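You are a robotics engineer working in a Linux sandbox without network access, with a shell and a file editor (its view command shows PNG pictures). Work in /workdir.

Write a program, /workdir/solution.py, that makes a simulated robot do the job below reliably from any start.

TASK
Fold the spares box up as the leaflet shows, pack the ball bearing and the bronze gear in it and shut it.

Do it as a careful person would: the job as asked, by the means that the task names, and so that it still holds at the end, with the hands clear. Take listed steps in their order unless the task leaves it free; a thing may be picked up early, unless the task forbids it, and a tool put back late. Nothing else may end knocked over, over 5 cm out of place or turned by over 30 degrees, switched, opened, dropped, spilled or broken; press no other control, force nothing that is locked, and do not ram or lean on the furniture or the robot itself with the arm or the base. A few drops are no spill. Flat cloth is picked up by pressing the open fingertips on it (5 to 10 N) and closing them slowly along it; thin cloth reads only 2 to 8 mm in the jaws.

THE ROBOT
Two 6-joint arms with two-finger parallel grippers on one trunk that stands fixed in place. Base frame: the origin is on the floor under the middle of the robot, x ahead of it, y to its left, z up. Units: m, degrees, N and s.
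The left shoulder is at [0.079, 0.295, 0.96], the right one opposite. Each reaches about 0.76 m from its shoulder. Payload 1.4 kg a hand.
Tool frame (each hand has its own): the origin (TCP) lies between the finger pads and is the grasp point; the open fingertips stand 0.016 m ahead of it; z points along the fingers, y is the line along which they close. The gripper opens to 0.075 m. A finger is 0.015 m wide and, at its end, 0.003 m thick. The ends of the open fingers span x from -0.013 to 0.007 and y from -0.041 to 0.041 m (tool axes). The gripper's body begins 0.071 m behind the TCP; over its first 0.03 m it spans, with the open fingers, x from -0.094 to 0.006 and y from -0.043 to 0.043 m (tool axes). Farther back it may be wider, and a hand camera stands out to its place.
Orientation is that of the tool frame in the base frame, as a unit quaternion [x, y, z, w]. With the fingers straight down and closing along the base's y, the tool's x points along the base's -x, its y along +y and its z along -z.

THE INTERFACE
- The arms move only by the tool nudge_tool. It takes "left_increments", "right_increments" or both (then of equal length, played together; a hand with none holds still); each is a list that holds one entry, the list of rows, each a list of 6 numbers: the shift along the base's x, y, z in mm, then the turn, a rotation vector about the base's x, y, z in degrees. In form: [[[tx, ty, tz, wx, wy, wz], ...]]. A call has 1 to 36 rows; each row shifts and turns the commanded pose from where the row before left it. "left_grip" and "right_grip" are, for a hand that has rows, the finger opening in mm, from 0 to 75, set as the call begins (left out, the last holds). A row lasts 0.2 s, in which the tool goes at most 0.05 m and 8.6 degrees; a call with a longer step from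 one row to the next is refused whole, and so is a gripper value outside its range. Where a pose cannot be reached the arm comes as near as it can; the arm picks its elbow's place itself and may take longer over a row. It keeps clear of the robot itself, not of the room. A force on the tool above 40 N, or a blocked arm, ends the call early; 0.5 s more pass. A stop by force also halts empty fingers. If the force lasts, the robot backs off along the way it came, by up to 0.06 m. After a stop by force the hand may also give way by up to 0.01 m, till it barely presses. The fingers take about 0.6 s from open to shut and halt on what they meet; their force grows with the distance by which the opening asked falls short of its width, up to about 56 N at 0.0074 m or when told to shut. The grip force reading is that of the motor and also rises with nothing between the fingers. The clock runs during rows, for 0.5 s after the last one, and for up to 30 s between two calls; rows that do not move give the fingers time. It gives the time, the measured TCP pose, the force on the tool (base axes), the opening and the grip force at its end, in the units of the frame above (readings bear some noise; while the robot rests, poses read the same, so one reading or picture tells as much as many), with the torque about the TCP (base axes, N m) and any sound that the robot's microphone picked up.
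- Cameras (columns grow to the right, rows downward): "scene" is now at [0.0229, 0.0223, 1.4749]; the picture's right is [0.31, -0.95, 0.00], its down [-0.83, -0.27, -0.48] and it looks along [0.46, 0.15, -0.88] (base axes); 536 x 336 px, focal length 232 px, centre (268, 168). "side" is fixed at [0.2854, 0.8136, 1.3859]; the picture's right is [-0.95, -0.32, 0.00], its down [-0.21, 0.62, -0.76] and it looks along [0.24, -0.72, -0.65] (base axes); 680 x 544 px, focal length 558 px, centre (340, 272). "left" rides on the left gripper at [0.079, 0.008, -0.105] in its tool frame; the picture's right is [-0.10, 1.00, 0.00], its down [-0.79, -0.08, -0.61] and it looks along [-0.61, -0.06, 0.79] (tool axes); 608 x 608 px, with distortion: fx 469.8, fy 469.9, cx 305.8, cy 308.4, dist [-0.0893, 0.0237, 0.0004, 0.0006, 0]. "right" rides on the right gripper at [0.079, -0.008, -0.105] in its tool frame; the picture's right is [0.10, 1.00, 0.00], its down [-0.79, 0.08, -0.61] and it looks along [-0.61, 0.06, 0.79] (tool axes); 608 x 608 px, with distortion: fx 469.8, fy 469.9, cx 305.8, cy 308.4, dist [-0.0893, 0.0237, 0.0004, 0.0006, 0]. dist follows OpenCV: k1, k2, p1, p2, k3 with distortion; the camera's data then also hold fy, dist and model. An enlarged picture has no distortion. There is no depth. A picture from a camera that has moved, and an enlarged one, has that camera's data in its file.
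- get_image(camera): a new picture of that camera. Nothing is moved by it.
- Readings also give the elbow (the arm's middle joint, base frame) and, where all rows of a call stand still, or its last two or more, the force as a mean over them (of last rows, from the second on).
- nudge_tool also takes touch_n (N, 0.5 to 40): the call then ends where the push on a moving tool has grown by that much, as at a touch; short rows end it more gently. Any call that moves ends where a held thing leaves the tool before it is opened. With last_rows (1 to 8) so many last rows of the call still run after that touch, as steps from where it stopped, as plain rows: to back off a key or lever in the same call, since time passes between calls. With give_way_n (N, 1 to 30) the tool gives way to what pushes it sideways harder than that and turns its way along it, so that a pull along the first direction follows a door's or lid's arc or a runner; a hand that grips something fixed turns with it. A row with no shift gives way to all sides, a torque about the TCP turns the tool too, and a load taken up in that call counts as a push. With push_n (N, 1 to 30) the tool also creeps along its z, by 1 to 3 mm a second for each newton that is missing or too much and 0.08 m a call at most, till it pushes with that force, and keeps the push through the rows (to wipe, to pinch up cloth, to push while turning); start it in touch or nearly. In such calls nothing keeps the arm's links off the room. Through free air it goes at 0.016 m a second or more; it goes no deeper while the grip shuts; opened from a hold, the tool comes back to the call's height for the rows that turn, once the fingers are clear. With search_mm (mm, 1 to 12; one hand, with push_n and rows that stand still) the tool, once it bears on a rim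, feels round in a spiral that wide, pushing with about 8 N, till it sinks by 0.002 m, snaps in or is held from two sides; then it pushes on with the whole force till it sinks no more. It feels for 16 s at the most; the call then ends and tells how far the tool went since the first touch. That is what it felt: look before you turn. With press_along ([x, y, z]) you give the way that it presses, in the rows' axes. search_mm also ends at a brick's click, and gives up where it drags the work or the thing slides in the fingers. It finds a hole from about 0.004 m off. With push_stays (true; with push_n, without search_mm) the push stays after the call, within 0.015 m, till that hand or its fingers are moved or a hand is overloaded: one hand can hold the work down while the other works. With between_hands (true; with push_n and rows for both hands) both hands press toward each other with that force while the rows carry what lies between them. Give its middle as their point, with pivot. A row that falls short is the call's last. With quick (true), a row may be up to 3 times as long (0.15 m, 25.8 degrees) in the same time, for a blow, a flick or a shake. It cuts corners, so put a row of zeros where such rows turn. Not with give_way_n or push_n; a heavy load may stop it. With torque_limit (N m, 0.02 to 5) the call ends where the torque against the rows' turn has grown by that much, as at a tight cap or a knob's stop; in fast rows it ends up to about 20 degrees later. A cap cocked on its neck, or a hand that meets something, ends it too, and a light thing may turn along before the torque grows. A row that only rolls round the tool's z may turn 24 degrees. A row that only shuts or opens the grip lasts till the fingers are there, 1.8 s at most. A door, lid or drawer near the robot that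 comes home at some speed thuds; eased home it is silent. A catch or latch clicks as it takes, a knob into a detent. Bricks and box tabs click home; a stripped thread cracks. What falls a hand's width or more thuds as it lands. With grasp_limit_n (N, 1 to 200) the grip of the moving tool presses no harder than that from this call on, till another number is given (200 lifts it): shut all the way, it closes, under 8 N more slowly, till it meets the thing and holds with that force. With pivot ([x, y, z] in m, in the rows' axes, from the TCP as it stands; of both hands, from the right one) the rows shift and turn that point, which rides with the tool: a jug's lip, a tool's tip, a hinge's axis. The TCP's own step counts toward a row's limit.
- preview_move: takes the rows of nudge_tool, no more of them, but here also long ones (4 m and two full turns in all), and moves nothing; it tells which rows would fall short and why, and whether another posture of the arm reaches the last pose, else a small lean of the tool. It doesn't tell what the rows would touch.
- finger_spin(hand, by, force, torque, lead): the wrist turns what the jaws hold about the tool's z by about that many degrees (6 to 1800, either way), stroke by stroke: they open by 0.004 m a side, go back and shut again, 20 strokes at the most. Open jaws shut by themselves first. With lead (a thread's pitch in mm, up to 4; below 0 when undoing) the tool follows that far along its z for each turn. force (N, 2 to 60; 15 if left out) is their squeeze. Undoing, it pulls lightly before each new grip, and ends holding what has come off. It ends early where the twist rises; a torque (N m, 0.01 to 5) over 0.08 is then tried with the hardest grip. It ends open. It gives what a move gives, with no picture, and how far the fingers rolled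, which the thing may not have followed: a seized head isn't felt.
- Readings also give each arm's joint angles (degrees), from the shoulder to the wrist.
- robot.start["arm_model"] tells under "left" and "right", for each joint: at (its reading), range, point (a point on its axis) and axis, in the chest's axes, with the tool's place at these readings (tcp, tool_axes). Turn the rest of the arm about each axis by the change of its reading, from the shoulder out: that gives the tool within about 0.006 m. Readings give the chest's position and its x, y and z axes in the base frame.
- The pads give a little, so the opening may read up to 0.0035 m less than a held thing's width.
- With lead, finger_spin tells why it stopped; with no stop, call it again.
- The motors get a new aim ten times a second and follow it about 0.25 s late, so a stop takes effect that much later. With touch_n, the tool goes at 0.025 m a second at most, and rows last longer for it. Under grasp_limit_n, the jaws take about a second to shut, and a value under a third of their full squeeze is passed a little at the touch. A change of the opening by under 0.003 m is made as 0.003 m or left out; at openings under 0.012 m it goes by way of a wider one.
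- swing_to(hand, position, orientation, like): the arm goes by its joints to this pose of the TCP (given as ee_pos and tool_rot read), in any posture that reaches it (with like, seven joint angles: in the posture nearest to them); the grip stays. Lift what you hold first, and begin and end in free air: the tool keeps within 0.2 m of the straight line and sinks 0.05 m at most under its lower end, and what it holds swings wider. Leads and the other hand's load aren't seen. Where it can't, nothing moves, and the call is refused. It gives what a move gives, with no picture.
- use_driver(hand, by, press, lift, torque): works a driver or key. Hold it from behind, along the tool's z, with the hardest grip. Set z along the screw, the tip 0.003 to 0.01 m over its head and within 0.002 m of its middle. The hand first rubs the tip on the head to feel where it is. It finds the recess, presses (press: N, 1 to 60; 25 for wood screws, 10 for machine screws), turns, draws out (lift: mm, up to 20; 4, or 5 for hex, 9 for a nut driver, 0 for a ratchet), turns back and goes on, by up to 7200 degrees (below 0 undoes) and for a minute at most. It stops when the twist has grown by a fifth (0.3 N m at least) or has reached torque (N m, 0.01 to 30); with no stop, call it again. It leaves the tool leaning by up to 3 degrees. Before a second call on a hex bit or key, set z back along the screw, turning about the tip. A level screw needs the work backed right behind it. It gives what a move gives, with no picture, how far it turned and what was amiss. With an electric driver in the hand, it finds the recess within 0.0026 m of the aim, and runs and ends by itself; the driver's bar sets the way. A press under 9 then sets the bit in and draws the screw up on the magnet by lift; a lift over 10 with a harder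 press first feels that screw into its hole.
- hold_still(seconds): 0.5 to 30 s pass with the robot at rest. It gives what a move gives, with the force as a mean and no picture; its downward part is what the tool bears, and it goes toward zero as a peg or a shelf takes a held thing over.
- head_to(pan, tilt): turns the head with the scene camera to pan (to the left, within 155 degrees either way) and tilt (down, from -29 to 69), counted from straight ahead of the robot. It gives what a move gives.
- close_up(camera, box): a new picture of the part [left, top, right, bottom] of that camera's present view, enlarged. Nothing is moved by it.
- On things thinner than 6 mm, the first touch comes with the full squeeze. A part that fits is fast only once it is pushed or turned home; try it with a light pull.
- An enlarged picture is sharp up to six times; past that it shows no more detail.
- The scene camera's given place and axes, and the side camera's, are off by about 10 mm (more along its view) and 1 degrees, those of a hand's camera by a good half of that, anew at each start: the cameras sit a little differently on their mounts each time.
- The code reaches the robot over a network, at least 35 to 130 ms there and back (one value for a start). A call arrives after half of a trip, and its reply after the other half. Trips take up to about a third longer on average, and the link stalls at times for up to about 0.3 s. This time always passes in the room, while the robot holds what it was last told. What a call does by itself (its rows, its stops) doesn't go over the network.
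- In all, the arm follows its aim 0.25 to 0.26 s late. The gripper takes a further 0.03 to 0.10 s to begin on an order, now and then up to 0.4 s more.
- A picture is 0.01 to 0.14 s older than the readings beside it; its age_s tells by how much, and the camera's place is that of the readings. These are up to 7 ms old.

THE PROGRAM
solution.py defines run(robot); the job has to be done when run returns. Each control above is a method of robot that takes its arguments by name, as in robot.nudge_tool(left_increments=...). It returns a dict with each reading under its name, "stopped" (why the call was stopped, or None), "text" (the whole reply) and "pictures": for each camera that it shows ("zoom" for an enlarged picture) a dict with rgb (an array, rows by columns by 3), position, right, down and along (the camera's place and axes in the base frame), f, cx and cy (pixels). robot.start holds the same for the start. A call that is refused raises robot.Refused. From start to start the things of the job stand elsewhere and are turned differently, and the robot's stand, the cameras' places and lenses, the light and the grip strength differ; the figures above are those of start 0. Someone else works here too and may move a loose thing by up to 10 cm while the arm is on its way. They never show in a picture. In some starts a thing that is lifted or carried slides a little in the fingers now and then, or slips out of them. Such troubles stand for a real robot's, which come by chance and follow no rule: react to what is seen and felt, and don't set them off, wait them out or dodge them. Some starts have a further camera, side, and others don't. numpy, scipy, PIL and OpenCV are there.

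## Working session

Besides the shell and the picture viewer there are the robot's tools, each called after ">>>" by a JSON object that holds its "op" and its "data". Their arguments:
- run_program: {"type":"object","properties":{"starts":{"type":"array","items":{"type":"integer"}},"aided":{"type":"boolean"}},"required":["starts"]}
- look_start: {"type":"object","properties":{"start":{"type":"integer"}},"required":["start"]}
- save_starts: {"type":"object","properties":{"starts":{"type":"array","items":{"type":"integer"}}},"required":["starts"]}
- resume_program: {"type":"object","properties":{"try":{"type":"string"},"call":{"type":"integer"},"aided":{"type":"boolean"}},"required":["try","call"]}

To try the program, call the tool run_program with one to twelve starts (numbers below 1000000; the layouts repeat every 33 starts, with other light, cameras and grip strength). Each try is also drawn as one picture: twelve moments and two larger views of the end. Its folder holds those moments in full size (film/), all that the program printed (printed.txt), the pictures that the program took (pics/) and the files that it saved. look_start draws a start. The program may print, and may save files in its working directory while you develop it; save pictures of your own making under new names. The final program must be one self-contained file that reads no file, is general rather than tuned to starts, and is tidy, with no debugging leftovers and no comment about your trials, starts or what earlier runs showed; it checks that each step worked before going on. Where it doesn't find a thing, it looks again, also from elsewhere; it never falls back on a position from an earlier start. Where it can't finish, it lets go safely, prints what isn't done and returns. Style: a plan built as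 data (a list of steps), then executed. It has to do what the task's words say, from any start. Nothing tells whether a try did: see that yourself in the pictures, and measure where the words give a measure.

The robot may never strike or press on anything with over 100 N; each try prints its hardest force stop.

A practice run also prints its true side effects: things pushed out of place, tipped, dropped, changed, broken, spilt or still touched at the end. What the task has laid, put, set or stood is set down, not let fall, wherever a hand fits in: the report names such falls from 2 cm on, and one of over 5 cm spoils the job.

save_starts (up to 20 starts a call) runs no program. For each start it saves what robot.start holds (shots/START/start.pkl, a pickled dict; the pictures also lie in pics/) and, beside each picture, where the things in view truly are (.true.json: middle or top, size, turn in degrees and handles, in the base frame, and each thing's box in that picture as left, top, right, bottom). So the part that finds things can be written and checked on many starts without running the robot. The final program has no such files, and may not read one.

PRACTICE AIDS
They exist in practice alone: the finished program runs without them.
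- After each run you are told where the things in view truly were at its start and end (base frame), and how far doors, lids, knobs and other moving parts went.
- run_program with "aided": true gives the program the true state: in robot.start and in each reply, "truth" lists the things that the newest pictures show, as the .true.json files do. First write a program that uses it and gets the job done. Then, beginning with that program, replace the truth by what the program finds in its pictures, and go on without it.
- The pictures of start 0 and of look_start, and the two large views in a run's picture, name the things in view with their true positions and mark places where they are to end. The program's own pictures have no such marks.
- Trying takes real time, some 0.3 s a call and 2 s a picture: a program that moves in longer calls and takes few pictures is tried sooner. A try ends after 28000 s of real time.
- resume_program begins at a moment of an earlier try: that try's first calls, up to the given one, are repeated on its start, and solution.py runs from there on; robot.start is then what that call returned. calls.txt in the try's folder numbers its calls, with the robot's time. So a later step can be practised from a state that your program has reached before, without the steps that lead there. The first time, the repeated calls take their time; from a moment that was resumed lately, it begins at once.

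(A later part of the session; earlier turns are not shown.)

>>> {"op": "run_program", "data": {"starts": [20,21,22,23], "aided": true}}

```text
start 20: the program ran to its end; ended at 1829 s after 998 calls; force stops 0; side effects: none; picture: runs/096_start20/film.png
truly, at the start (base frame, m): spares box middle [0.504, -0.064, 0.741], turned 3.0 degrees; ball bearing middle [0.457, -0.388, 0.749], turned 156.0 degrees; spares box inside top [0.504, -0.062, 0.743], turned 3.0 degrees; bronze gear middle [0.369, -0.271, 0.748], turned 87.0 degrees; priming bung middle [0.33, 0.505, 0.756], turned -90.0 degrees; black thumb nut middle [0.395, 0.473, 0.747], turned -90.0 degrees; pump vane middle [0.465, 0.468, 0.758], turned 0.0 degrees; spares box left front ear middle [0.411, -0.17, 0.741], turned to -0.0 degrees (shut 90.0, open 0.0); black thumb nut middle [0.395, 0.535, 0.747], turned -90.0 degrees; spares box inner wall middle [0.512, -0.214, 0.741], turned to 0.0 degrees (shut 90.0, open 0.0); spares box wall top middle [0.511, -0.189, 0.741], turned to -0.0 degrees (shut 90.0, open 0.0); spares box front wall middle [0.51, -0.163, 0.741], turned to -0.0 degrees (shut 90.0, open 0.0); pump vane middle [0.465, 0.552, 0.758], turned 0.0 degrees; pump vane middle [0.54, 0.468, 0.758], turned 0.0 degrees; spares box lid flap middle [0.489, 0.219, 0.741], turned to 0.0 degrees (shut 90.0, open 0.0); spares box left lid wing middle [0.405, 0.128, 0.741], turned to 0.0 degrees (shut 90.0, open 0.0)
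truly, at the end (base frame, m): spares box middle [0.369, 0.039, 0.741], turned 13.0 degrees; ball bearing middle [0.457, -0.388, 0.749], turned 156.0 degrees; spares box inside top [0.368, 0.041, 0.743], turned 13.0 degrees; bronze gear middle [0.346, -0.404, 0.748], turned 74.0 degrees; spares box lid flap middle [0.304, 0.314, 0.742], turned to 0.1 degrees (shut 90.0, open 0.0); spares box lid middle [0.324, 0.227, 0.742], turned to -0.7 degrees (shut 90.0, open 0.0); spares box left lid wing middle [0.237, 0.209, 0.742], turned to 0.1 degrees (shut 90.0, open 0.0); spares box right lid wing middle [0.411, 0.25, 0.742], turned to 0.1 degrees (shut 90.0, open 0.0); priming bung middle [0.33, 0.505, 0.756], turned -90.0 degrees; black thumb nut middle [0.395, 0.473, 0.747], turned -90.0 degrees; spares box back wall middle [0.346, 0.136, 0.742], turned to 0.6 degrees (shut 90.0, open 0.0); pump vane middle [0.465, 0.468, 0.758], turned 0.0 degrees; spares box left back ear middle [0.302, 0.097, 0.765], turned to 92.8 degrees (shut 90.0, open 0.0); black thumb nut middle [0.395, 0.535, 0.747], turned -90.0 degrees; spares box right back ear middle [0.403, 0.119, 0.764], turned to 96.4 degrees (shut 90.0, open 0.0); spares box wall top middle [0.394, -0.067, 0.776], turned to 40.8 degrees (shut 90.0, open 0.0)
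truly, parts that move: spares box left front ear turns from 90 (shut) to 0 (open) degrees: -0 at the start, -28 to 153.9 on the way, 90.7 at the end; spares box inner wall turns from 90 (shut) to 0 (open) degrees: 0 at the start, -0.1 to 117.5 on the way, 70 at the end; spares box wall top turns from 90 (shut) to 0 (open) degrees: -0 at the start, -1.4 to 75.6 on the way, 40.8 at the end; spares box front wall turns from 90 (shut) to 0 (open) degrees: -0 at the start, -3.8 to 91 on the way, 44 at the end; spares box lid flap turns from 90 (shut) to 0 (open) degrees: 0 at the start, 0 to 0.2 on the way, 0.1 at the end; spares box left lid wing turns from 90 (shut) to 0 (open) degrees: 0 at the start, 0 to 0.3 on the way, 0.1 at the end; spares box left back ear turns from 90 (shut) to 0 (open) degrees: 0 at the start, -28 to 156.8 on the way, 92.8 at the end; spares box back wall turns from 90 (shut) to 0 (open) degrees: -0 at the start, -0.6 to 2.1 on the way, 0.6 at the end
Trouble: the bronze gear is not where it was

start 21: the program ran to its end; ended at 2194 s after 1058 calls; force stops 0; side effects: none; picture: runs/096_start21/film.png
truly, at the start (base frame, m): spares box middle [0.45, 0.219, 0.741], turned -35.0 degrees; ball bearing middle [0.598, -0.003, 0.749], turned -164.0 degrees; spares box inside top [0.451, 0.22, 0.743], turned -35.0 degrees; bronze gear middle [0.575, -0.121, 0.748], turned 93.0 degrees; spares box left side middle [0.368, 0.275, 0.741], turned to 0.0 degrees (shut 90.0, open 0.0); spares box left back ear middle [0.425, 0.356, 0.741], turned to 0.0 degrees (shut 90.0, open 0.0); spares box left front ear middle [0.31, 0.192, 0.741], turned to -0.0 degrees (shut 90.0, open 0.0); spares box back wall middle [0.507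, 0.3, 0.741], turned to -0.0 degrees (shut 90.0, open 0.0); spares box front wall middle [0.393, 0.137, 0.741], turned to -0.0 degrees (shut 90.0, open 0.0); spares box left lid wing middle [0.489, 0.43, 0.741], turned to 0.0 degrees (shut 90.0, open 0.0); spares box wall top middle [0.378, 0.116, 0.741], turned to -0.0 degrees (shut 90.0, open 0.0); spares box inner wall middle [0.363, 0.095, 0.741], turned to 0.0 degrees (shut 90.0, open 0.0); spares box lid middle [0.56, 0.377, 0.741], turned to 0.0 degrees (shut 90.0, open 0.0); spares box right side middle [0.531, 0.162, 0.741], turned to 0.0 degrees (shut 90.0, open 0.0); spares box right back ear middle [0.587, 0.243, 0.741], turned to 0.0 degrees (shut 90.0, open 0.0); spares box right front ear middle [0.473, 0.078, 0.741], turned to -0.0 degrees (shut 90.0, open 0.0)
truly, at the end (base frame, m): spares box middle [0.447, -0.024, 0.741], turned -13.0 degrees; spares box inside top [0.448, -0.022, 0.743], turned -13.0 degrees; spares box wall top middle [0.431, -0.095, 0.787], turned to 86.0 degrees (shut 90.0, open 0.0); spares box front wall middle [0.43, -0.098, 0.764], turned to 89.4 degrees (shut 90.0, open 0.0); spares box inner wall middle [0.432, -0.092, 0.765], turned to 93.1 degrees (shut 90.0, open 0.0); spares box lid flap middle [0.433, -0.087, 0.762], turned to 84.3 degrees (shut 90.0, open 0.0); spares box left side middle [0.373, -0.006, 0.764], turned to 89.8 degrees (shut 90.0, open 0.0); spares box left lid wing middle [0.38, -0.003, 0.766], turned to 96.5 degrees (shut 90.0, open 0.0); spares box lid middle [0.449, -0.017, 0.783], turned to 95.3 degrees (shut 90.0, open 0.0); spares box back wall middle [0.465, 0.052, 0.764], turned to 87.4 degrees (shut 90.0, open 0.0); spares box right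 side middle [0.522, -0.041, 0.764], turned to 89.7 degrees (shut 90.0, open 0.0); spares box right lid wing middle [0.519, -0.035, 0.766], turned to 89.4 degrees (shut 90.0, open 0.0); black thumb nut middle [0.445, 0.673, 0.747], turned -90.0 degrees; priming bung middle [0.38, 0.705, 0.756], turned -90.0 degrees; pump vane middle [0.515, 0.668, 0.758], turned 0.0 degrees
truly, parts that move: spares box left side turns from 90 (shut) to 0 (open) degrees: 0 at the start, 0 to 150.2 on the way, 89.8 at the end; spares box left back ear turns from 90 (shut) to 0 (open) degrees: 0 at the start, -43.8 to 157.7 on the way, 89.4 at the end; spares box left front ear turns from 90 (shut) to 0 (open) degrees: -0 at the start, -43.8 to 157.8 on the way, 89.6 at the end; spares box back wall turns from 90 (shut) to 0 (open) degrees: -0 at the start, -0.9 to 90.8 on the way, 87.4 at the end; spares box front wall turns from 90 (shut) to 0 (open) degrees: -0 at the start, -0.2 to 91.3 on the way, 89.4 at the end; spares box left lid wing turns from 90 (shut) to 0 (open) degrees: 0 at the start, 0 to 172 on the way, 96.5 at the end; spares box wall top turns from 90 (shut) to 0 (open) degrees: -0 at the start, -0 to 90 on the way, 86 at the end; spares box inner wall turns from 90 (shut) to 0 (open) degrees: 0 at the start, -1.3 to 110.7 on the way, 93.1 at the end

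start 22: the program ran to its end; ended at 2436 s after 1171 calls; force stops 0; side effects: none; picture: runs/096_start22/film.png
truly, at the start (base frame, m): spares box middle [0.397, 0.33, 0.741], turned 23.0 degrees; ball bearing middle [0.346, 0.054, 0.749], turned -86.0 degrees; spares box inside top [0.396, 0.332, 0.743], turned 23.0 degrees; bronze gear middle [0.502, -0.052, 0.748], turned -45.0 degrees; spares box left side middle [0.306, 0.292, 0.741], turned to 0.0 degrees (shut 90.0, open 0.0); spares box left back ear middle [0.268, 0.383, 0.741], turned to 0.0 degrees (shut 90.0, open 0.0); spares box left front ear middle [0.346, 0.198, 0.741], turned to -0.0 degrees (shut 90.0, open 0.0); spares box back wall middle [0.358, 0.422, 0.741], turned to -0.0 degrees (shut 90.0, open 0.0); spares box front wall middle [0.436, 0.239, 0.741], turned to -0.0 degrees (shut 90.0, open 0.0); spares box wall top middle [0.446, 0.215, 0.741], turned to -0.0 degrees (shut 90.0, open 0.0); spares box inner wall middle [0.456, 0.192, 0.741], turned to 0.0 degrees (shut 90.0, open 0.0); spares box left lid wing middle [0.239, 0.476, 0.741], turned to 0.0 degrees (shut 90.0, open 0.0); spares box right side middle [0.488, 0.369, 0.741], turned to -0.0 degrees (shut 90.0, open 0.0); spares box lid middle [0.322, 0.508, 0.741], turned to -0.0 degrees (shut 90.0, open 0.0); spares box right back ear middle [0.45, 0.46, 0.741], turned to 0.0 degrees (shut 90.0, open 0.0); spares box right front ear middle [0.528, 0.275, 0.741], turned to -0.0 degrees (shut 90.0, open 0.0)
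truly, at the end (base frame, m): spares box middle [0.421, -0.049, 0.741], turned -14.0 degrees; spares box inside top [0.421, -0.048, 0.743], turned -14.0 degrees; spares box wall top middle [0.403, -0.121, 0.786], turned to 94.8 degrees (shut 90.0, open 0.0); spares box front wall middle [0.403, -0.124, 0.764], turned to 89.4 degrees (shut 90.0, open 0.0); spares box inner wall middle [0.404, -0.117, 0.764], turned to 84.3 degrees (shut 90.0, open 0.0); spares box lid flap middle [0.405, -0.113, 0.762], turned to 84.3 degrees (shut 90.0, open 0.0); spares box left back ear middle [0.389, 0.034, 0.763], turned to 89.4 degrees (shut 90.0, open 0.0); spares box left side middle [0.347, -0.031, 0.764], turned to 90.7 degrees (shut 90.0, open 0.0); spares box left lid wing middle [0.354, -0.028, 0.766], turned to 95.5 degrees (shut 90.0, open 0.0); spares box lid middle [0.423, -0.043, 0.783], turned to 95.3 degrees (shut 90.0, open 0.0); spares box back wall middle [0.44, 0.026, 0.764], turned to 87.4 degrees (shut 90.0, open 0.0); spares box right side middle [0.495, -0.068, 0.764], turned to 89.8 degrees (shut 90.0, open 0.0); priming bung middle [0.33, 0.705, 0.756], turned -90.0 degrees
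truly, parts that move: spares box left side turns from 90 (shut) to 0 (open) degrees: 0 at the start, 0 to 152.3 on the way, 90.7 at the end; spares box left back ear turns from 90 (shut) to 0 (open) degrees: 0 at the start, -51.2 to 161.6 on the way, 89.4 at the end; spares box left front ear turns from 90 (shut) to 0 (open) degrees: -0 at the start, -51.3 to 165 on the way, 89.6 at the end; spares box back wall turns from 90 (shut) to 0 (open) degrees: -0 at the start, -0.3 to 90.8 on the way, 87.4 at the end; spares box front wall turns from 90 (shut) to 0 (open) degrees: -0 at the start, -3.4 to 90.8 on the way, 89.4 at the end; spares box wall top turns from 90 (shut) to 0 (open) degrees: -0 at the start, -0 to 133.2 on the way, 94.8 at the end; spares box inner wall turns from 90 (shut) to 0 (open) degrees: 0 at the start, -1.3 to 106.9 on the way, 84.3 at the end; spares box left lid wing turns from 90 (shut) to 0 (open) degrees: 0 at the start, 0 to 162.8 on the way, 95.5 at the end

start 23: the program ran to its end; ended at 2911 s after 1360 calls; force stops 0; side effects: none; picture: runs/096_start23/film.png
truly, at the start (base frame, m): spares box middle [0.451, 0.111, 0.741], turned -9.0 degrees; ball bearing middle [0.472, -0.272, 0.749], turned -42.0 degrees; spares box inside top [0.451, 0.112, 0.743], turned -9.0 degrees; bronze gear middle [0.507, -0.18, 0.748], turned 149.0 degrees; priming bung middle [0.38, 0.605, 0.756], turned -90.0 degrees; black thumb nut middle [0.445, 0.573, 0.747], turned -90.0 degrees; black thumb nut middle [0.445, 0.635, 0.747], turned -90.0 degrees; pump vane middle [0.515, 0.568, 0.758], turned 0.0 degrees; spares box left lid wing middle [0.395, 0.319, 0.741], turned to 0.0 degrees (shut 90.0, open 0.0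); pump vane middle [0.515, 0.61, 0.758], turned 0.0 degrees; spares box lid flap middle [0.496, 0.39, 0.741], turned to 0.0 degrees (shut 90.0, open 0.0); pump vane middle [0.515, 0.652, 0.758], turned 0.0 degrees; spares box lid middle [0.482, 0.302, 0.741], turned to 0.0 degrees (shut 90.0, open 0.0); pump vane middle [0.59, 0.568, 0.758], turned 0.0 degrees; pump cover middle [0.43, 0.75, 0.748], turned -90.0 degrees; pump vane middle [0.59, 0.61, 0.758], turned 0.0 degrees
truly, at the end (base frame, m): spares box middle [0.418, -0.038, 0.742], turned -13.0 degrees; ball bearing middle [0.351, -0.429, 0.749], turned -41.0 degrees; spares box inside top [0.418, -0.037, 0.743], turned -13.0 degrees; bronze gear middle [0.432, -0.389, 0.748], turned 119.0 degrees; spares box left lid wing middle [0.395, 0.169, 0.759], turned to 95.8 degrees (shut 90.0, open 0.0); spares box wall top middle [0.401, -0.11, 0.786], turned to 94.9 degrees (shut 90.0, open 0.0); spares box lid flap middle [0.481, 0.229, 0.756], turned to 55.7 degrees (shut 90.0, open 0.0); spares box front wall middle [0.4, -0.113, 0.764], turned to 89.4 degrees (shut 90.0, open 0.0); spares box inner wall middle [0.402, -0.106, 0.764], turned to 84.2 degrees (shut 90.0, open 0.0); spares box right front ear middle [0.447, -0.121, 0.764], turned to 89.6 degrees (shut 90.0, open 0.0); spares box lid middle [0.462, 0.15, 0.742], turned to -0.0 degrees (shut 90.0, open 0.0); black thumb nut middle [0.445, 0.573, 0.747], turned -90.0 degrees; spares box left back ear middle [0.384, 0.043, 0.764], turned to 93.3 degrees (shut 90.0, open 0.0); spares box left side middle [0.343, -0.021, 0.764], turned to 89.8 degrees (shut 90.0, open 0.0); spares box right lid wing middle [0.531, 0.136, 0.758], turned to 98.6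 degrees (shut 90.0, open 0.0); spares box back wall middle [0.441, 0.058, 0.742], turned to 0.0 degrees (shut 90.0, open 0.0)
truly, parts that move: spares box left lid wing turns from 90 (shut) to 0 (open) degrees: 0 at the start, 0 to 161.8 on the way, 95.8 at the end; spares box lid flap turns from 90 (shut) to 0 (open) degrees: 0 at the start, 0 to 98.4 on the way, 55.7 at the end; spares box lid turns from 90 (shut) to 0 (open) degrees: 0 at the start, -0.2 to 0.5 on the way, -0 at the end; spares box left back ear turns from 90 (shut) to 0 (open) degrees: 0 at the start, -28.1 to 157.8 on the way, 93.3 at the end; spares box back wall turns from 90 (shut) to 0 (open) degrees: -0 at the start, -0.8 to 1.3 on the way, 0 at the end; spares box left side turns from 90 (shut) to 0 (open) degrees: 0 at the start, 0 to 146.8 on the way, 89.8 at the end; spares box right lid wing turns from 90 (shut) to 0 (open) degrees: 0 at the start, 0 to 167.7 on the way, 98.6 at the end; spares box left front ear turns from 90 (shut) to 0 (open) degrees: -0 at the start, -28.2 to 158.5 on the way, 89.6 at the end
Trouble: a move was stopped: left hand out of reach, approached as far as the arm can: row 2 (row 2: the arm would meet the robot's body; short by 0.008 m and 0.0 degrees)
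```

```bash
cd /workdir; for s in 20 23; do echo "#### $s"; grep -v "^     f[01]" runs/096_start$s/log.txt | cut -c1-190; done
```

```text
#### 20
wall 19:08:42
   0    0 w   0 == find the box and the parts
   4    5 w   7    box (504 -66 3) d(-0.1 -2.5 0.0) ag 0.00 head True
   7   10 w  11    things ring [ 457. -388.    0.] d[0. 0. 0.] gear [ 369. -271.    0.] d[0. 0. 0.]
   8   12 w  13 == sight the blank with both hands
  34   60 w  71    box (504 -66 3) d(-0.0 -2.4 0.0) ag 0.63 0.2s
  34   60 w  71    sightings [(3, True), (3, True)] front 257
  34   60 w  71 == put the bronze gear aside
  34   60 w  72   > act  1.32 R hd  60 lean  0 az-180 
  34   60 w  72   > take bronze gear 1.32 R hd  60 lean  0 az-180 
  36   64 w  78    TROUBLE the bronze gear is not where it was [('take', 1808)]
  46   81 w  94    things ring [ 457. -389.    0.] d[ 0. -1.  0.] gear [ 348. -185.    0.] d[0. 0. 0.]
  47   81 w  95    box (504 -66 3) d(-0.3 -2.4 0.0) ag 0.63 0.2s
  47   81 w  96   > act  1.32 R hd  30 lean  0 az-180 
  47   81 w  96   > take bronze gear 1.32 R hd  30 lean  0 az-180 
  77  128 w 148    things ring [ 457. -388.    0.] d[0. 0. 0.] gear [ 346. -403.    0.] d[0. 1. 0.]
  78  128 w 149    box (504 -66 3) d(-0.2 -2.4 0.0) ag 0.63 0.2s
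  78  128 w 149 == sight the blank in the middle
  78  128 w 171    place 0.87 (415 -105 3) 19s
  78  128 w 171   > slide  1.18 L hd  63 lean  0 az-180 
  87  170 w 205    box (454 -95 10) d(-0.2 -2.1 -0.1) ag 0.60 0.2s
  87  170 w 205   > slide  1.28 R hd  10 lean  0 az-180 
  96  190 w 226    box (415 -106 9) d(0.2 -1.8 0.1) ag 0.62 0.2s
  97  190 w 228    box (418 -105 9) d(3.0 -1.3 -0.0) ag 0.62 head True
 159  294 w 330    box (418 -105 9) d(3.0 -1.3 -0.0) ag 0.62 0.2s
 159  294 w 330    sightings [(10, True), (10, True)] front 257
 159  294 w 330 == fold the near side
 159  294 w 330   > pinch LS 0.94 R hd -83 lean 20 az -14 44
 179  332 w 366    box (419 -106 10) d(3.4 -1.5 0.0) LS 13/17 ag 0.61 0.5s
 179  332 w 367   > pinch LS 0.94 R hd -83 lean 20 az -14 44
   ## STOPPED stopped in row 2 (right hand): the held thing left the tool; the commanded pose is now the measured one
 203  372 w 411    box (417 -106 9) d(3.3 -1.4 0.1) LS 16/19 ag 0.61 0.5s
 203  372 w 412   > fold LS 25 0.80 L hd -78 lean 36 az 120 | hd -75 lean 12 az -60
 229  451 w 520    box (419 -107 10) d(4.2 -1.3 0.3) LS 84/87 LBE -11/-13? LFE -14/-13 ag 0.62 1.0s
 229  451 w 520 == fold the far side
 229  451 w 520    place 1.17 (400 35 25) 0s
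 229  451 w 520   > slide  1.28 R hd 110 lean  6 az-160 
 239  476 w 549    box (404 33 25) d(3.6 -1.8 0.4) LS 82/85? LBE -11/-13 LFE -14/-13 ag 0.53 0.4s
 239  476 w 549   > pinch RS 1.17 L hd -68 lean 24 az-175 52
 259  511 w 589    box (406 33 25) d(4.2 -2.4 0.4) LS 82/84? LBE -11/-13 LFE -13/-13 ag 0.57 0.8s
 259  511 w 589   > pinch RS 1.01 L hd -68 lean 24 az-175 52
 276  546 w 629    box (407 33 25) d(3.7 -2.4 0.2) RS 13/14? LS 82/84? LBE -11/-13 LFE -13/-13 ag 0.58 0.9s
 276  546 w 629   > fold RS 25 0.95 L hd  14 lean 24 az  90 | hd -45 lean  0 az-180
 302  627 w 712    box (406 32 25) d(3.8 -1.8 0.5) RS 91/89? LS 82/84? RBE -22/-22 LBE -11/-13 RFE -21/-22? LFE -13/-13 ag 0.60 1.3s
 302  627 w 712 == turn in the left front ear
 302  627 w 712   > fold_ear  1.08 R hd -44 lean 24 az-120 | hd  -0 lean  0 az-180
 320  683 w 767    box (406 32 25) d(3.6 -2.2 0.2) RS 91/89? LS 70/73? RBE -23/-22 LBE -8/-13 RFE -21/-22? LFE 94/92 ag 0.62 1.4s
 320  683 w 767 == turn in the right front ear
 320  683 w 768   > fold_ear  0.69 R hd 112 lean 48 az -90 | hd -75 lean 12 az  90
 338  740 w 834    box (405 32 24) d(3.8 -2.0 0.3) RS 80/78? LS 72/76? RBE -23/-22 LBE -11/-13 RFE 92/92? LFE 94/92 ag 0.56 1.5s
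 338  740 w 834 == turn in the left back ear
 338  740 w 836    place 0.96 (400 -35 -25) 2s
 338  740 w 836   > slide  1.28 L hd -99 lean 18 az 171 
 350  768 w 866    box (399 -31 -25) d(3.4 -1.9 -0.2) RS 79/78? LS 69/73? RBE -23/-22? LBE -12/-13 RFE 92/92 LFE 91/92 ag 0.58 0.8s
 350  768 w 866   > fold_ear  0.96 L hd  -5 lean 36 az  60 | hd  15 lean  0 az-180
 368  823 w 935    box (399 -32 -25) d(4.0 -2.0 0.1) RS 79/78? LS 72/76? RBE -23/-22? LBE 97/94 RFE 92/92 LFE 91/92 ag 0.58 1.5s
 368  823 w 935 == turn in the right back ear
 368  823 w 952    place 0.84 (400 35 25) 14s
 368  823 w 952   > slide  1.28 L hd -82 lean 18 az-172 
 379  864 w 990    box (399 31 25) d(3.6 -2.7 0.1) RS 79/78? LS 70/72? RBE -23/-22 LBE 94/94 RFE 93/92? LFE 94/92 ag 0.56 1.0s
 379  864 w 991   > fold_ear  0.84 L hd -49 lean 48 az  90 | hd  15 lean  0 az-180
 400  922 w1055    box (399 31 25) d(3.2 -2.4 0.2) RS 77/75? LS 70/72? RBE 98/97 LBE 94/94 RFE 93/92? LFE 94/92 ag 0.59 1.8s
 400  922 w1055 == bend the wall top
 400  922 w1055   > pinch TOP 0.78 R hd  27 lean 18 az 142 38
   ## STOPPED stopped in row 2 (right hand): the held thing left the tool; the commanded pose is now the measured one
 422  960 w1095    box (397 36 25) d(3.5 -2.6 0.2) RS 77/75? LS 71/72? RBE 97/97 LBE 93/94 RFE 93/92? LFE 94/91 TOP 2/-1? IW 0/4? ag 0.59 1.6s
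 422  960 w1095   > pinch TOP 0.78 R hd  28 lean 18 az 143 38
 438  990 w1127    box (397 35 25) d(3.4 -2.7 0.1) RS 77/75? LS 71/72? RBE 97/97 LBE 93/93 RFE 93/92? LFE 94/91 TOP 6/0? IW 0/6? ag 0.59 1.6s
 438  990 w1127   > pinch TOP 0.78 R hd  28 lean 18 az 143 38
 457 1026 w1169    box (396 35 26) d(2.6 -2.5 0.2) RS 86/85? LS 71/72? RBE 98/97 LBE 93/93 RFE 93/92? LFE 93/91 TOP 14/2?! IW 0/10?! ag 0.59 1.7s
 457 1026 w1169 == roll the front wall over the ears
 457 1026 w1169 == set the left side upright
 457 1026 w1170   > fold LS 97 1 0.92 R hd 138 lean 24 az -90 | hd -74 lean 12 az  60
 474 1071 w1217    box (396 35 25) d(2.5 -2.5 -0.0) RS 86/85? LS 87/88? RBE 98/97 LBE 94/93 RFE 93/92? LFE 92/91 TOP 14/2?! IW 0/10?! ag 0.58 1.7s
 474 1071 w1218    place 1.02 (400 -35 -25) 1s
 474 1071 w1218   > slide  1.28 L hd -98 lean  3 az 172 
 484 1096 w1238    box (397 -31 -25) d(3.0 -2.3 -0.0) RS 86/85? LS 86/88? RBE 98/97? LBE 95/93? RFE 93/92 LFE 92/91 TOP 8/2 IW 0/10! ag 0.57 1.1s
 484 1096 w1238   > roll  1.14 R hd -25 lean 19 az-115 | hd  60 lean 24 az  60
   ## STOPPED stopped in row 4 (right hand): the held thing left the tool; the commanded pose is now the measured one
 560 1187 w1376    box (397 -30 -25) d(2.6 -1.1 -0.3) RS 90/90? LS 88/88? RBE 99/97? LBE 97/93? RFE 91/91 LFE 90/91 FW 52/52 TOP 59/41! IW 43/64! ag 0.57 2.1s
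 560 1187 w1376   > roll  1.01 R hd -24 lean 13 az -89 | hd  15 lean 12 az 120
 610 1257 w1490    box (398 -31 -25) d(3.3 -2.0 -0.2) RS 91/90? LS 86/88? RBE 98/97? LBE 96/93? RFE 91/90 LFE 90/90 FW 44/45 TOP 63/41! IW 46/68! ag 0.61 2.2s
 610 1257 w1491   > roll  0.68 R hd -22 lean 17 az -69 | hd   1 lean 12 az 120
 661 1327 w1587    box (400 -31 -24) d(2.9 -2.3 -0.1) RS 91/90? LS 86/88? RBE 97/97? LBE 95/93? RFE 90/88 LFE 90/89 FW 16/20 TOP 65/41! IW 50/69! ag 0.62 2.2s
 661 1327 w1588   > roll  1.09 R hd -24 lean 12 az-114 | hd  44 lean 12 az  90
 716 1403 w1690    box (401 -31 -24) d(4.0 -1.8 0.1) RS 92/90? LS 86/88? RBE 98/97? LBE 96/93? RFE 90/91 LFE 90/92 FW 42/44 TOP 63/41! IW 50/70! ag 0.61 2.5s
 716 1403 w1690   > roll  1.02 R hd -24 lean 12 az-114 | hd  45 lean 12 az 120
 768 1476 w1790    box (401 -30 -24) d(3.5 -1.4 -0.0) RS 91/90? LS 86/88? RBE 98/97? LBE 96/93? RFE 90/90 LFE 90/90 FW 44/45 TOP 63/41! IW 50/70! ag 0.61 2.3s
 768 1476 w1791   > roll  0.71 R hd -27 lean 17 az-160 | hd  14 lean 12 az  60
 822 1552 w1895    box (401 -31 -24) d(3.6 -1.8 0.0) RS 91/90? LS 86/88? RBE 98/96? LBE 96/93? RFE 90/90 LFE 90/91 FW 43/44 TOP 63/41! IW 50/70! ag 0.61 2.2s
 822 1552 w1896   > roll  0.71 R hd -21 lean 17 az -68 | hd  44 lean 12 az  90
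 872 1622 w1993    box (401 -31 -24) d(3.9 -2.0 0.2) RS 91/90? LS 86/88? RBE 98/96? LBE 96/93? RFE 90/91 LFE 90/91 FW 44/45 TOP 63/41! IW 50/70! ag 0.61 2.4s
 872 1622 w1997    place 0.95 (400 105 25) 3s
 872 1622 w1997   > slide  1.28 L hd -81 lean  5 az-171 
 882 1650 w2022    box (402 103 25) d(3.6 -2.4 0.3) RS 92/90? LS 83/85 RBE 98/96 LBE 94/93 RFE 86/91? LFE 90/91? FW 43/45? TOP 62/41?! IW 54/70?! ag 0.53 1.3s
 882 1650 w2027    place 1.09 (370 35 12) 4s
 882 1650 w2027   > slide  1.28 L hd -73 lean  7 az-163 
 893 1677 w2052    box (371 36 13) d(3.9 -2.3 0.2) RS 92/90? LS 81/83? RBE 97/96 LBE 94/93 RFE 86/91? LFE 90/91? FW 43/45? TOP 62/41! IW 55/70?! ag 0.59 1.3s
 893 1677 w2057    place 1.05 (370 35 12) 4s
 893 1677 w2058   > roll  0.15 R hd  14 lean 13 az -50 | hd  44 lean 12 az  90
 945 1753 w2158    box (372 37 13) d(3.7 -2.5 0.3) RS 92/90? LS 86/88? RBE 97/96 LBE 94/93 RFE 86/90? LFE 90/90? FW 43/44? TOP 59/41! IW 55/70?! ag 0.63 2.1s
 945 1753 w2158   > roll  1.11 R hd  13 lean 12 az -77 | hd  72 lean 24 az 120
 997 1827 w2264    box (372 37 13) d(3.2 -2.3 0.2) RS 92/90? LS 86/88? RBE 97/96 LBE 94/93 RFE 86/90? LFE 90/91? FW 43/44? TOP 59/41! IW 55/70?! ag 0.62 2.3s
 997 1827 w2264 NOT DONE roll the front wall over the ears
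 998 1827 w2267 box [369, 39, 1] 13.0 RS 90? LS 88? RBE 96 LBE 93 RFE 90? LFE 91? FW 44? TOP 41 IW 70? BW 1 LID -1
wall 19:46:29
#### 23
wall 19:08:42
   0    0 w   0 == find the box and the parts
   4    5 w   7    box (464 110 351) d(13.1 -0.7 0.5) ag 0.00 head True
   7   10 w  11    things ring [ 490. -272.    0.] d[18.  0.  0.] gear [ 522. -178.    0.] d[15.  2.  0.]
   8   12 w  13 == sight the blank with both hands
  39   65 w  77    box (464 110 351) d(13.2 -0.5 0.5) ag 0.61 0.2s
  39   65 w  77    sightings [(3, True), (3, True)] front 317
  39   65 w  77 == put the ball bearing aside
  39   65 w  78   > act  1.33 R hd  60 lean  0 az-180 
  39   65 w  78   > take ball bearing 1.33 R hd  60 lean  0 az-180 
  65  108 w 129    things ring [ 370. -430.    0.] d[19. -1.  0.] gear [ 522. -179.    0.] d[15.  1.  0.]
  66  108 w 130    box (464 110 351) d(13.2 -0.5 0.5) ag 0.61 0.2s
  66  108 w 130 == put the bronze gear aside
  66  108 w 130   > act  1.25 R hd  60 lean  0 az-180 
  66  108 w 130   > take bronze gear 1.25 R hd  60 lean  0 az-180 
  89  148 w 171    things ring [ 370. -430.    0.] d[19. -1.  0.] gear [ 450. -389.    0.] d[18.  0.  0.]
  90  148 w 172    box (464 110 351) d(13.2 -0.5 0.5) ag 0.61 0.2s
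  90  148 w 172 == sight the blank in the middle
  90  148 w 200    place 0.78 (445 0 -9) 25s
  90  148 w 200   > slide  1.28 L hd  36 lean  0 az-180 
  97  193 w 233    box (450 30 350) d(13.9 0.1 0.4) ag 0.60 0.2s
  97  193 w 233   > slide  1.28 L hd  35 lean  0 az-180 
 104  211 w 253    box (448 6 351) d(14.0 -0.2 0.5) ag 0.61 0.2s
 105  211 w 256    box (448 6 351) d(14.1 0.5 0.5) ag 0.61 head True
 158  305 w 346    box (448 6 351) d(14.1 0.4 0.5) ag 0.63 0.2s
 158  305 w 346    sightings [(10, True), (10, True)] front 317
 158  305 w 346 == fold the near side
 158  305 w 346   > pinch LS 0.73 R hd  79 lean 17 az -37 38
 183  345 w 387    box (448 6 351) d(14.3 0.6 0.5) ag 0.62 0.5s
 183  345 w 387   > pinch LS 0.74 R hd  78 lean 17 az -37 38
 203  380 w 431    box (449 6 351) d(14.0 0.6 0.5) ag 0.62 0.4s
 203  380 w 431   > pinch LS 0.72 R hd  78 lean 17 az -37 38
 224  416 w 476    box (450 6 351) d(14.4 0.7 0.5) ag 0.62 0.4s
 224  416 w 477   > fold LS 25 0.96 L hd-136 lean 24 az 120 | hd  15 lean 12 az-150
 247  495 w 577    box (450 7 351) d(14.1 0.6 0.4) LBE 3/0 ag 0.61 0.7s
 247  495 w 581    place 0.78 (445 70 -9) 3s
 247  495 w 581   > pinch LS 0.64 L hd -98 lean 15 az  23 33
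 266  535 w 624    box (450 7 351) d(14.2 0.4 0.4) LBE 4/0 ag 0.62 0.5s
 266  535 w 628    place 0.78 (445 70 -9) 4s
 266  535 w 628   > pinch LS 0.64 L hd -98 lean 15 az  23 33
 284  574 w 663    box (450 7 351) d(14.2 0.7 0.4) LBE 4/0 ag 0.62 0.6s
 284  574 w 667    place 0.78 (445 70 -9) 4s
 284  574 w 667   > pinch LS 0.64 L hd -98 lean 15 az  23 33
 304  616 w 701    box (450 7 351) d(14.2 0.5 0.4) LBE 4/0 ag 0.62 0.5s
 304  616 w 702   > fold LS 25 1.02 L hd-136 lean 24 az 120 | hd  -0 lean 12 az -90
 328  698 w 777    box (450 7 351) d(14.1 0.5 0.4) LBE 4/0 ag 0.61 0.7s
 328  698 w 781    place 0.78 (445 70 -9) 3s
 328  698 w 781   > pinch LS 0.64 R hd  79 lean 15 az -41 33
 348  736 w 820    box (450 6 351) d(14.3 0.4 0.5) LS 7/10 LBE 4/0 ag 0.62 0.5s
 348  736 w 825    place 0.78 (445 70 -9) 4s
 348  736 w 825   > pinch LS 0.64 R hd  79 lean 15 az -41 33
 373  782 w 870    box (451 6 351) d(14.6 0.6 0.6) LS 14/17 LBE 4/0 LFE 4/0 ag 0.62 0.6s
 373  782 w 871   > fold LS 25 0.91 L hd  48 lean 24 az 180 | hd  28 lean 24 az -90
 383  804 w 894    TROUBLE a move was stopped: left hand out of reach, approached as far as the arm can: row 2 (row 2: the arm would meet the robot's body; short by 0.008 m and 0.0 degrees) 
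 392  822 w 916    box (451 6 350) d(14.1 0.2 0.4) LS 15/17 LBE 4/0 LFE 4/0 ag 0.61 0.7s
 392  822 w 920    place 0.78 (445 70 -10) 4s
 392  822 w 920   > pinch LS 0.64 R hd  79 lean 15 az -41 33
   ## STOPPED stopped in row 2 (right hand): the held thing left the tool; the commanded pose is now the measured one
 412  858 w 956    box (450 6 350) d(14.5 0.2 0.5) LS 11/14 LBE 4/0 LFE 5/0 ag 0.61 0.7s
 412  858 w 960    place 0.78 (445 70 -10) 4s
 412  858 w 960   > pinch LS 0.64 R hd  78 lean 15 az -42 33
   ## STOPPED stopped in row 2 (right hand): the held thing left the tool; the commanded pose is now the measured one
 430  892 w 994    box (450 6 350) d(14.5 0.5 0.4) LS 12/15 LBE 4/0 LFE 5/0 ag 0.62 0.7s
 430  892 w 999    place 0.78 (445 70 -10) 4s
 430  892 w 999   > pinch LS 0.63 L hd -99 lean 15 az  22 33
   ## STOPPED stopped in row 2 (left hand): the held thing left the tool; the commanded pose is now the measured one
 449  932 w1035    box (450 6 350) d(14.7 0.2 0.6) LS 10/14 LBE 3/0 LFE 5/0 ag 0.61 0.7s
 449  932 w1036   > fold LS 25 0.90 L hd -78 lean 24 az 150 | hd -75 lean 12 az -60
 479 1018 w1133    box (452 5 350) d(15.0 0.5 0.7) LS 86/87 LBE -11/-13 LFE -14/-13 ag 0.62 0.9s
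 479 1018 w1133 == fold the far side
 479 1018 w1133    place 1.17 (400 -35 -25) 0s
 479 1018 w1133   > slide  1.28 L hd-110 lean  4 az 160 
 489 1041 w1156    box (402 -33 335) d(15.0 0.4 0.4) LS 85/86 LBE -11/-13 LFE -14/-13 ag 0.59 0.4s
 489 1041 w1156   > pinch RS 1.17 R hd  67 lean 23 az 165 52
 505 1072 w1189    box (402 -33 335) d(14.8 0.5 0.3) LS 85/86 LBE -11/-13 LFE -13/-13 ag 0.60 0.9s
 505 1072 w1189   > pinch RS 1.01 R hd  67 lean 23 az 165 52
 524 1106 w1219    box (402 -34 335) d(14.4 0.6 0.4) RS 2/0? LS 85/86 LBE -11/-13 LFE -13/-13 ag 0.59 0.8s
 524 1106 w1219   > pinch RS 0.80 R hd  67 lean 23 az 166 52
 542 1139 w1246    box (403 -34 335) d(14.7 0.7 0.2) LS 85/86 LBE -12/-13 LFE -13/-13 ag 0.59 0.8s
 542 1139 w1247   > fold RS 25 0.87 R hd -12 lean 36 az -90 | hd  15 lean 12 az 180
 569 1218 w1320    box (402 -34 335) d(14.4 0.2 0.3) LS 85/86 LBE -12/-13 LFE -13/-13 ag 0.59 1.1s
 569 1218 w1320    place 1.17 (400 35 25) 0s
 569 1218 w1320   > slide  1.28 L hd -82 lean  5 az-172 
 579 1243 w1348    box (401 34 385) d(14.1 0.2 0.6) LS 84/84? LBE -11/-13 LFE -13/-13 ag 0.53 0.7s
 579 1243 w1348   > pinch RS 1.17 L hd -65 lean 23 az-155 52
 599 1279 w1389    box (401 34 385) d(14.6 -0.0 0.6) RS 9/8? LS 83/84? RBE -2/0 LBE -11/-13 LFE -13/-13 ag 0.57 1.0s
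 599 1279 w1389   > pinch RS 1.17 L hd -65 lean 23 az-155 52
 617 1315 w1431    box (398 33 385) d(14.6 0.3 0.7) RS 32/26? LS 83/84? RBE -2/0 LBE -11/-13 LFE -13/-13 ag 0.57 1.0s
 617 1315 w1432   > fold RS 25 1.02 L hd  42 lean 24 az  90 | hd -45 lean  0 az-180
 652 1406 w1542    box (398 32 385) d(15.3 0.2 0.7) RS 94/92? LS 83/84? RBE -34/-34 LBE -11/-13 RFE -34/-34? LFE -13/-13 ag 0.60 1.2s
 652 1406 w1542 == turn in the left front ear
 652 1406 w1543   > fold_ear  1.08 R hd -46 lean 24 az-150 | hd  -0 lean  0 az-180
 670 1462 w1597    box (397 32 385) d(14.7 0.5 0.5) RS 94/92? LS 71/72? RBE -35/-34 LBE -11/-13 RFE -34/-34? LFE 96/95 ag 0.60 1.4s
 670 1462 w1597 == turn in the right front ear
 670 1462 w1597   > fold_ear  0.77 R hd  34 lean 48 az -90 | hd -30 lean  0 az-180
 690 1520 w1655    box (397 32 385) d(14.4 0.9 0.7) RS 83/81? LS 71/72? RBE -37/-34 LBE -11/-13 RFE 93/93? LFE 96/95 ag 0.59 1.4s
 690 1520 w1655 == turn in the left back ear
 690 1520 w1658    place 0.96 (400 -35 -25) 2s
 690 1520 w1658   > slide  1.28 L hd -98 lean 19 az 172 
 700 1546 w1682    box (402 -32 335) d(14.5 1.0 0.2) RS 81/81 LS 69/71? RBE -35/-34? LBE -11/-13 RFE 93/93 LFE 94/95 ag 0.57 0.8s
 700 1546 w1684   > fold_ear  0.96 L hd  -5 lean 36 az  60 | hd  -0 lean  0 az-180
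 719 1602 w1745    box (402 -33 335) d(14.6 0.5 0.4) RS 81/81 LS 75/76? RBE -35/-34? LBE 96/94 RFE 93/93 LFE 95/95 ag 0.60 1.4s
 719 1602 w1746 == turn in the right back ear
 719 1602 w1764    place 0.84 (400 35 25) 14s
 719 1602 w1764   > slide  1.28 L hd -82 lean 15 az-172 
 731 1643 w1797    box (402 34 385) d(14.2 0.3 0.7) RS 82/81? LS 72/74? RBE -36/-34 LBE 95/94 RFE 93/93? LFE 96/95 ag 0.52 0.8s
 731 1643 w1797   > fold_ear  0.84 L hd -49 lean 48 az  90 | hd -15 lean  0 az-180
 754 1703 w1864    box (402 34 385) d(14.5 0.5 0.7) RS 80/79? LS 72/74? RBE 98/97 LBE 94/94 RFE 93/93? LFE 96/95 ag 0.54 1.8s
 754 1703 w1864 == bend the wall top
 754 1703 w1864   > pinch TOP 0.78 R hd  27 lean 18 az 142 38
 771 1736 w1900    box (402 33 385) d(14.0 0.5 0.5) RS 82/81? LS 73/74? RBE 98/97 LBE 95/94 RFE 93/93? LFE 96/95 TOP 5/2 ag 0.54 1.5s
 771 1736 w1900   > pinch TOP 0.78 R hd  27 lean 18 az 142 38
 789 1770 w1935    box (400 37 385) d(14.4 0.8 0.7) RS 82/81? LS 73/74? RBE 98/96 LBE 95/94 RFE 93/93? LFE 96/94 TOP 4/2 ag 0.54 1.6s
 789 1770 w1935   > pinch TOP 0.78 R hd  28 lean 18 az 143 38
 808 1806 w1972    box (401 37 386) d(14.5 -0.2 0.7) RS 90/89? LS 73/74? RBE 97/96 LBE 93/94 RFE 94/93? LFE 97/94 TOP 9/5 IW 0/3 ag 0.53 1.9s
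 808 1806 w1972 NOT DONE bend the wall top
 808 1806 w1972 == roll the front wall over the ears
 808 1806 w1972 == set the left side upright
 808 1806 w1974   > fold LS 97 1 0.97 R hd 106 lean 24 az-150 | hd -59 lean 12 az  90
 825 1846 w2012    box (401 37 386) d(14.5 0.1 0.5) RS 90/89? LS 88/88? RBE 97/96 LBE 93/94 RFE 94/93? LFE 96/94 TOP 9/5 IW 0/3 ag 0.57 1.6s
 825 1846 w2012   > roll  0.74 R hd  26 lean 19 az -64 | hd-135 lean 12 az 120
 885 1935 w2126    box (401 38 386) d(14.6 0.0 0.8) RS 93/92? LS 87/88? RBE 97/96 LBE 93/94 RFE 84/84? LFE 96/94 FW 2/4? TOP 39/35 IW 0/7 ag 0.57 2.2s
 885 1935 w2127    place 1.02 (400 -35 -25) 1s
 885 1935 w2127   > slide  1.28 L hd -98 lean  3 az 172 
 897 1963 w2156    box (401 -34 335) d(15.3 0.6 0.6) RS 93/92 LS 86/87? RBE 98/96? LBE 96/94 RFE 84/84 LFE 95/94 FW 2/4 TOP 40/34 IW 2/7 ag 0.57 1.2s
 897 1963 w2157   > roll  1.02 R hd -23 lean 20 az -97 | hd  76 lean 24 az  60
 952 2038 w2262    box (401 -33 335) d(15.3 0.8 0.5) RS 91/90 LS 86/87 RBE 98/96? LBE 96/94 RFE 88/88 LFE 95/95 FW 0/5 TOP 79/70! IW 2/6 ag 0.62 2.3s
 952 2038 w2262   > roll  1.09 R hd -25 lean 12 az-115 | hd  44 lean 12 az  90
   ## STOPPED stopped in row 4 (right hand): the held thing left the tool; the commanded pose is now the measured one
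   ## STOPPED stopped in row 5 (right hand): the held thing left the tool; the commanded pose is now the measured one
   ## heard: click, click
1010 2120 w2379    box (401 -31 335) d(15.1 0.9 0.5) RBE 98/96? LBE 96/94 ag 0.62 1.9s
1010 2120 w2379 == fold the right lid wing
1010 2120 w2379    place 1.17 (482 -140 25) 0s
1010 2120 w2379   > slide  1.28 R hd  98 lean  1 az-172 
1021 2145 w2404    box (479 -141 385) d(15.2 1.8 0.7) RBE 98/96? LBE 95/94 ag 0.60 0.6s
1021 2145 w2404   > pinch RW 1.17 L hd -65 lean 22 az-155 52
1040 2180 w2437    box (479 -143 386) d(15.3 2.0 0.6) RBE 98/96? LBE 95/94 RW 10/6 ag 0.62 1.0s
1040 2180 w2437   > pinch RW 1.17 L hd -64 lean 22 az-154 52
1060 2218 w2469    box (478 -145 386) d(15.1 2.1 0.5) RBE 98/96? LBE 95/94 RW 28/26 ag 0.61 0.9s
1060 2218 w2470   > fold RW 22 1.02 L hd  76 lean 24 az  60 | hd 135 lean 12 az 150
1092 2306 w2558    box (478 -145 386) d(15.3 2.3 0.7) RBE 98/96? LBE 95/94 RW 98/99 ag 0.62 1.0s
1092 2306 w2558 == fold the left lid wing
1092 2306 w2559    place 1.15 (512 -140 25) 1s
1092 2306 w2559   > slide  1.28 R hd 115 lean  1 az-155 
1102 2328 w2583    box (507 -141 385) d(15.3 2.2 0.7) RBE 98/96? LBE 95/94 RW 98/99 ag 0.61 0.5s
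1102 2328 w2583   > pinch LW 1.17 L hd -62 lean 23 az  46 52
1120 2360 w2618    box (507 -141 385) d(15.3 2.5 0.6) RBE 98/96? LBE 95/94 RW 100/99 LW 1/7? ag 0.64 1.4s
1120 2360 w2618   > pinch LW 1.01 L hd -62 lean 23 az  46 52
1139 2396 w2652    box (512 -138 386) d(15.3 2.1 0.5) RBE 98/96? LBE 95/94 RW 100/99 LW 25/28 ag 0.63 1.3s
1139 2396 w2654   > fold LW 22 0.72 L hd-138 lean 36 az 120 | hd 120 lean 24 az -60
1174 2490 w2747    box (513 -137 386) d(15.1 2.3 0.4) RBE 98/96? LBE 95/94 RW 100/99 LW 58/58 ag 0.63 1.3s
1174 2490 w2747   > pinch LW 1.01 L hd -61 lean 23 az  46 52
1190 2522 w2781    box (509 -137 387) d(15.6 2.3 0.6) RBE 98/96? LBE 95/94 RW 100/99 LW 58/57 ag 0.64 1.5s
1190 2522 w2786   > fold LW 22 0.87 R hd 111 lean 36 az-120 | hd -44 lean 12 az  90
1221 2604 w2885    box (510 -137 387) d(15.9 2.3 0.7) RBE 98/96? LBE 95/94 RW 100/99 LW 58/58 ag 0.64 1.3s
1221 2604 w2885   > pinch LW 0.79 L hd -60 lean 23 az  48 52
1239 2638 w2923    box (506 -137 388) d(15.4 2.2 0.5) RBE 98/96? LBE 95/94 RW 100/99 LW 58/58 ag 0.64 1.1s
1239 2638 w2925   > fold LW 22 0.84 L hd-125 lean 36 az 120 | hd -60 lean  0 az-180
1262 2716 w3018    box (506 -137 387) d(15.4 2.1 0.3) RBE 98/96? LBE 95/93 RW 101/99 LW 96/96? ag 0.62 1.2s
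1262 2716 w3018 == fold the lid flap
1262 2716 w3018   > pinch FLAP 0.94 R hd  25 lean 19 az -88 44
1282 2754 w3057    box (507 -139 387) d(15.9 1.7 0.3) RBE 97/96? LBE 95/93 FLAP 8/16! RW 101/99 LW 96/96? ag 0.63 1.3s
1282 2754 w3057   > pinch FLAP 0.94 R hd  25 lean 19 az -88 44
   ## STOPPED stopped in row 2 (right hand): the held thing left the tool; the commanded pose is now the measured one
1299 2786 w3089    box (506 -139 387) d(15.2 1.7 0.3) RBE 97/96? LBE 95/93 FLAP 13/18 RW 100/99 LW 96/96? ag 0.63 1.5s
1299 2786 w3090   > pinch FLAP 0.94 R hd  25 lean 19 az -88 44
   ## STOPPED stopped in row 2 (right hand): the held thing left the tool; the commanded pose is now the measured one
1320 2823 w3123    box (506 -138 387) d(15.4 1.8 0.3) RBE 97/96? LBE 95/93 FLAP 13/18 RW 100/99 LW 96/96 ag 0.63 1.3s
1320 2823 w3125   > fold FLAP 1 0.93 L hd  74 lean 24 az  90 | hd -60 lean  0 az-180
1347 2879 w3199    box (506 -138 387) d(15.6 2.1 0.3) RBE 97/96? LBE 95/93 FLAP 57/56 RW 100/99 LW 96/96? ag 0.64 1.4s
1347 2879 w3199 == raise the back wall
1347 2879 w3202    place 1.00 (430 -35 -12) 3s
1347 2879 w3203   > slide  1.28 R hd  91 lean  1 az-179 
1359 2907 w3236    box (433 -37 347) d(14.9 1.2 0.2) RBE 97/96? LBE 96/93 FLAP 58/56 RW 100/99 LW 95/96 ag 0.62 0.8s
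1359 2907 w3238   > lift_lid  0.90 L hd -16 lean 25 az-177 | hd -31 lean 12 az 180
QUIT
1360 2907 w3242 box [418, -38, 2] -13.0 RS 90? LS 90 RBE 96? LBE 93 RFE 90 LFE 90 FW 89 TOP 95 IW 84 FLAP 56 RW 99 LW 96
wall 20:02:43
```

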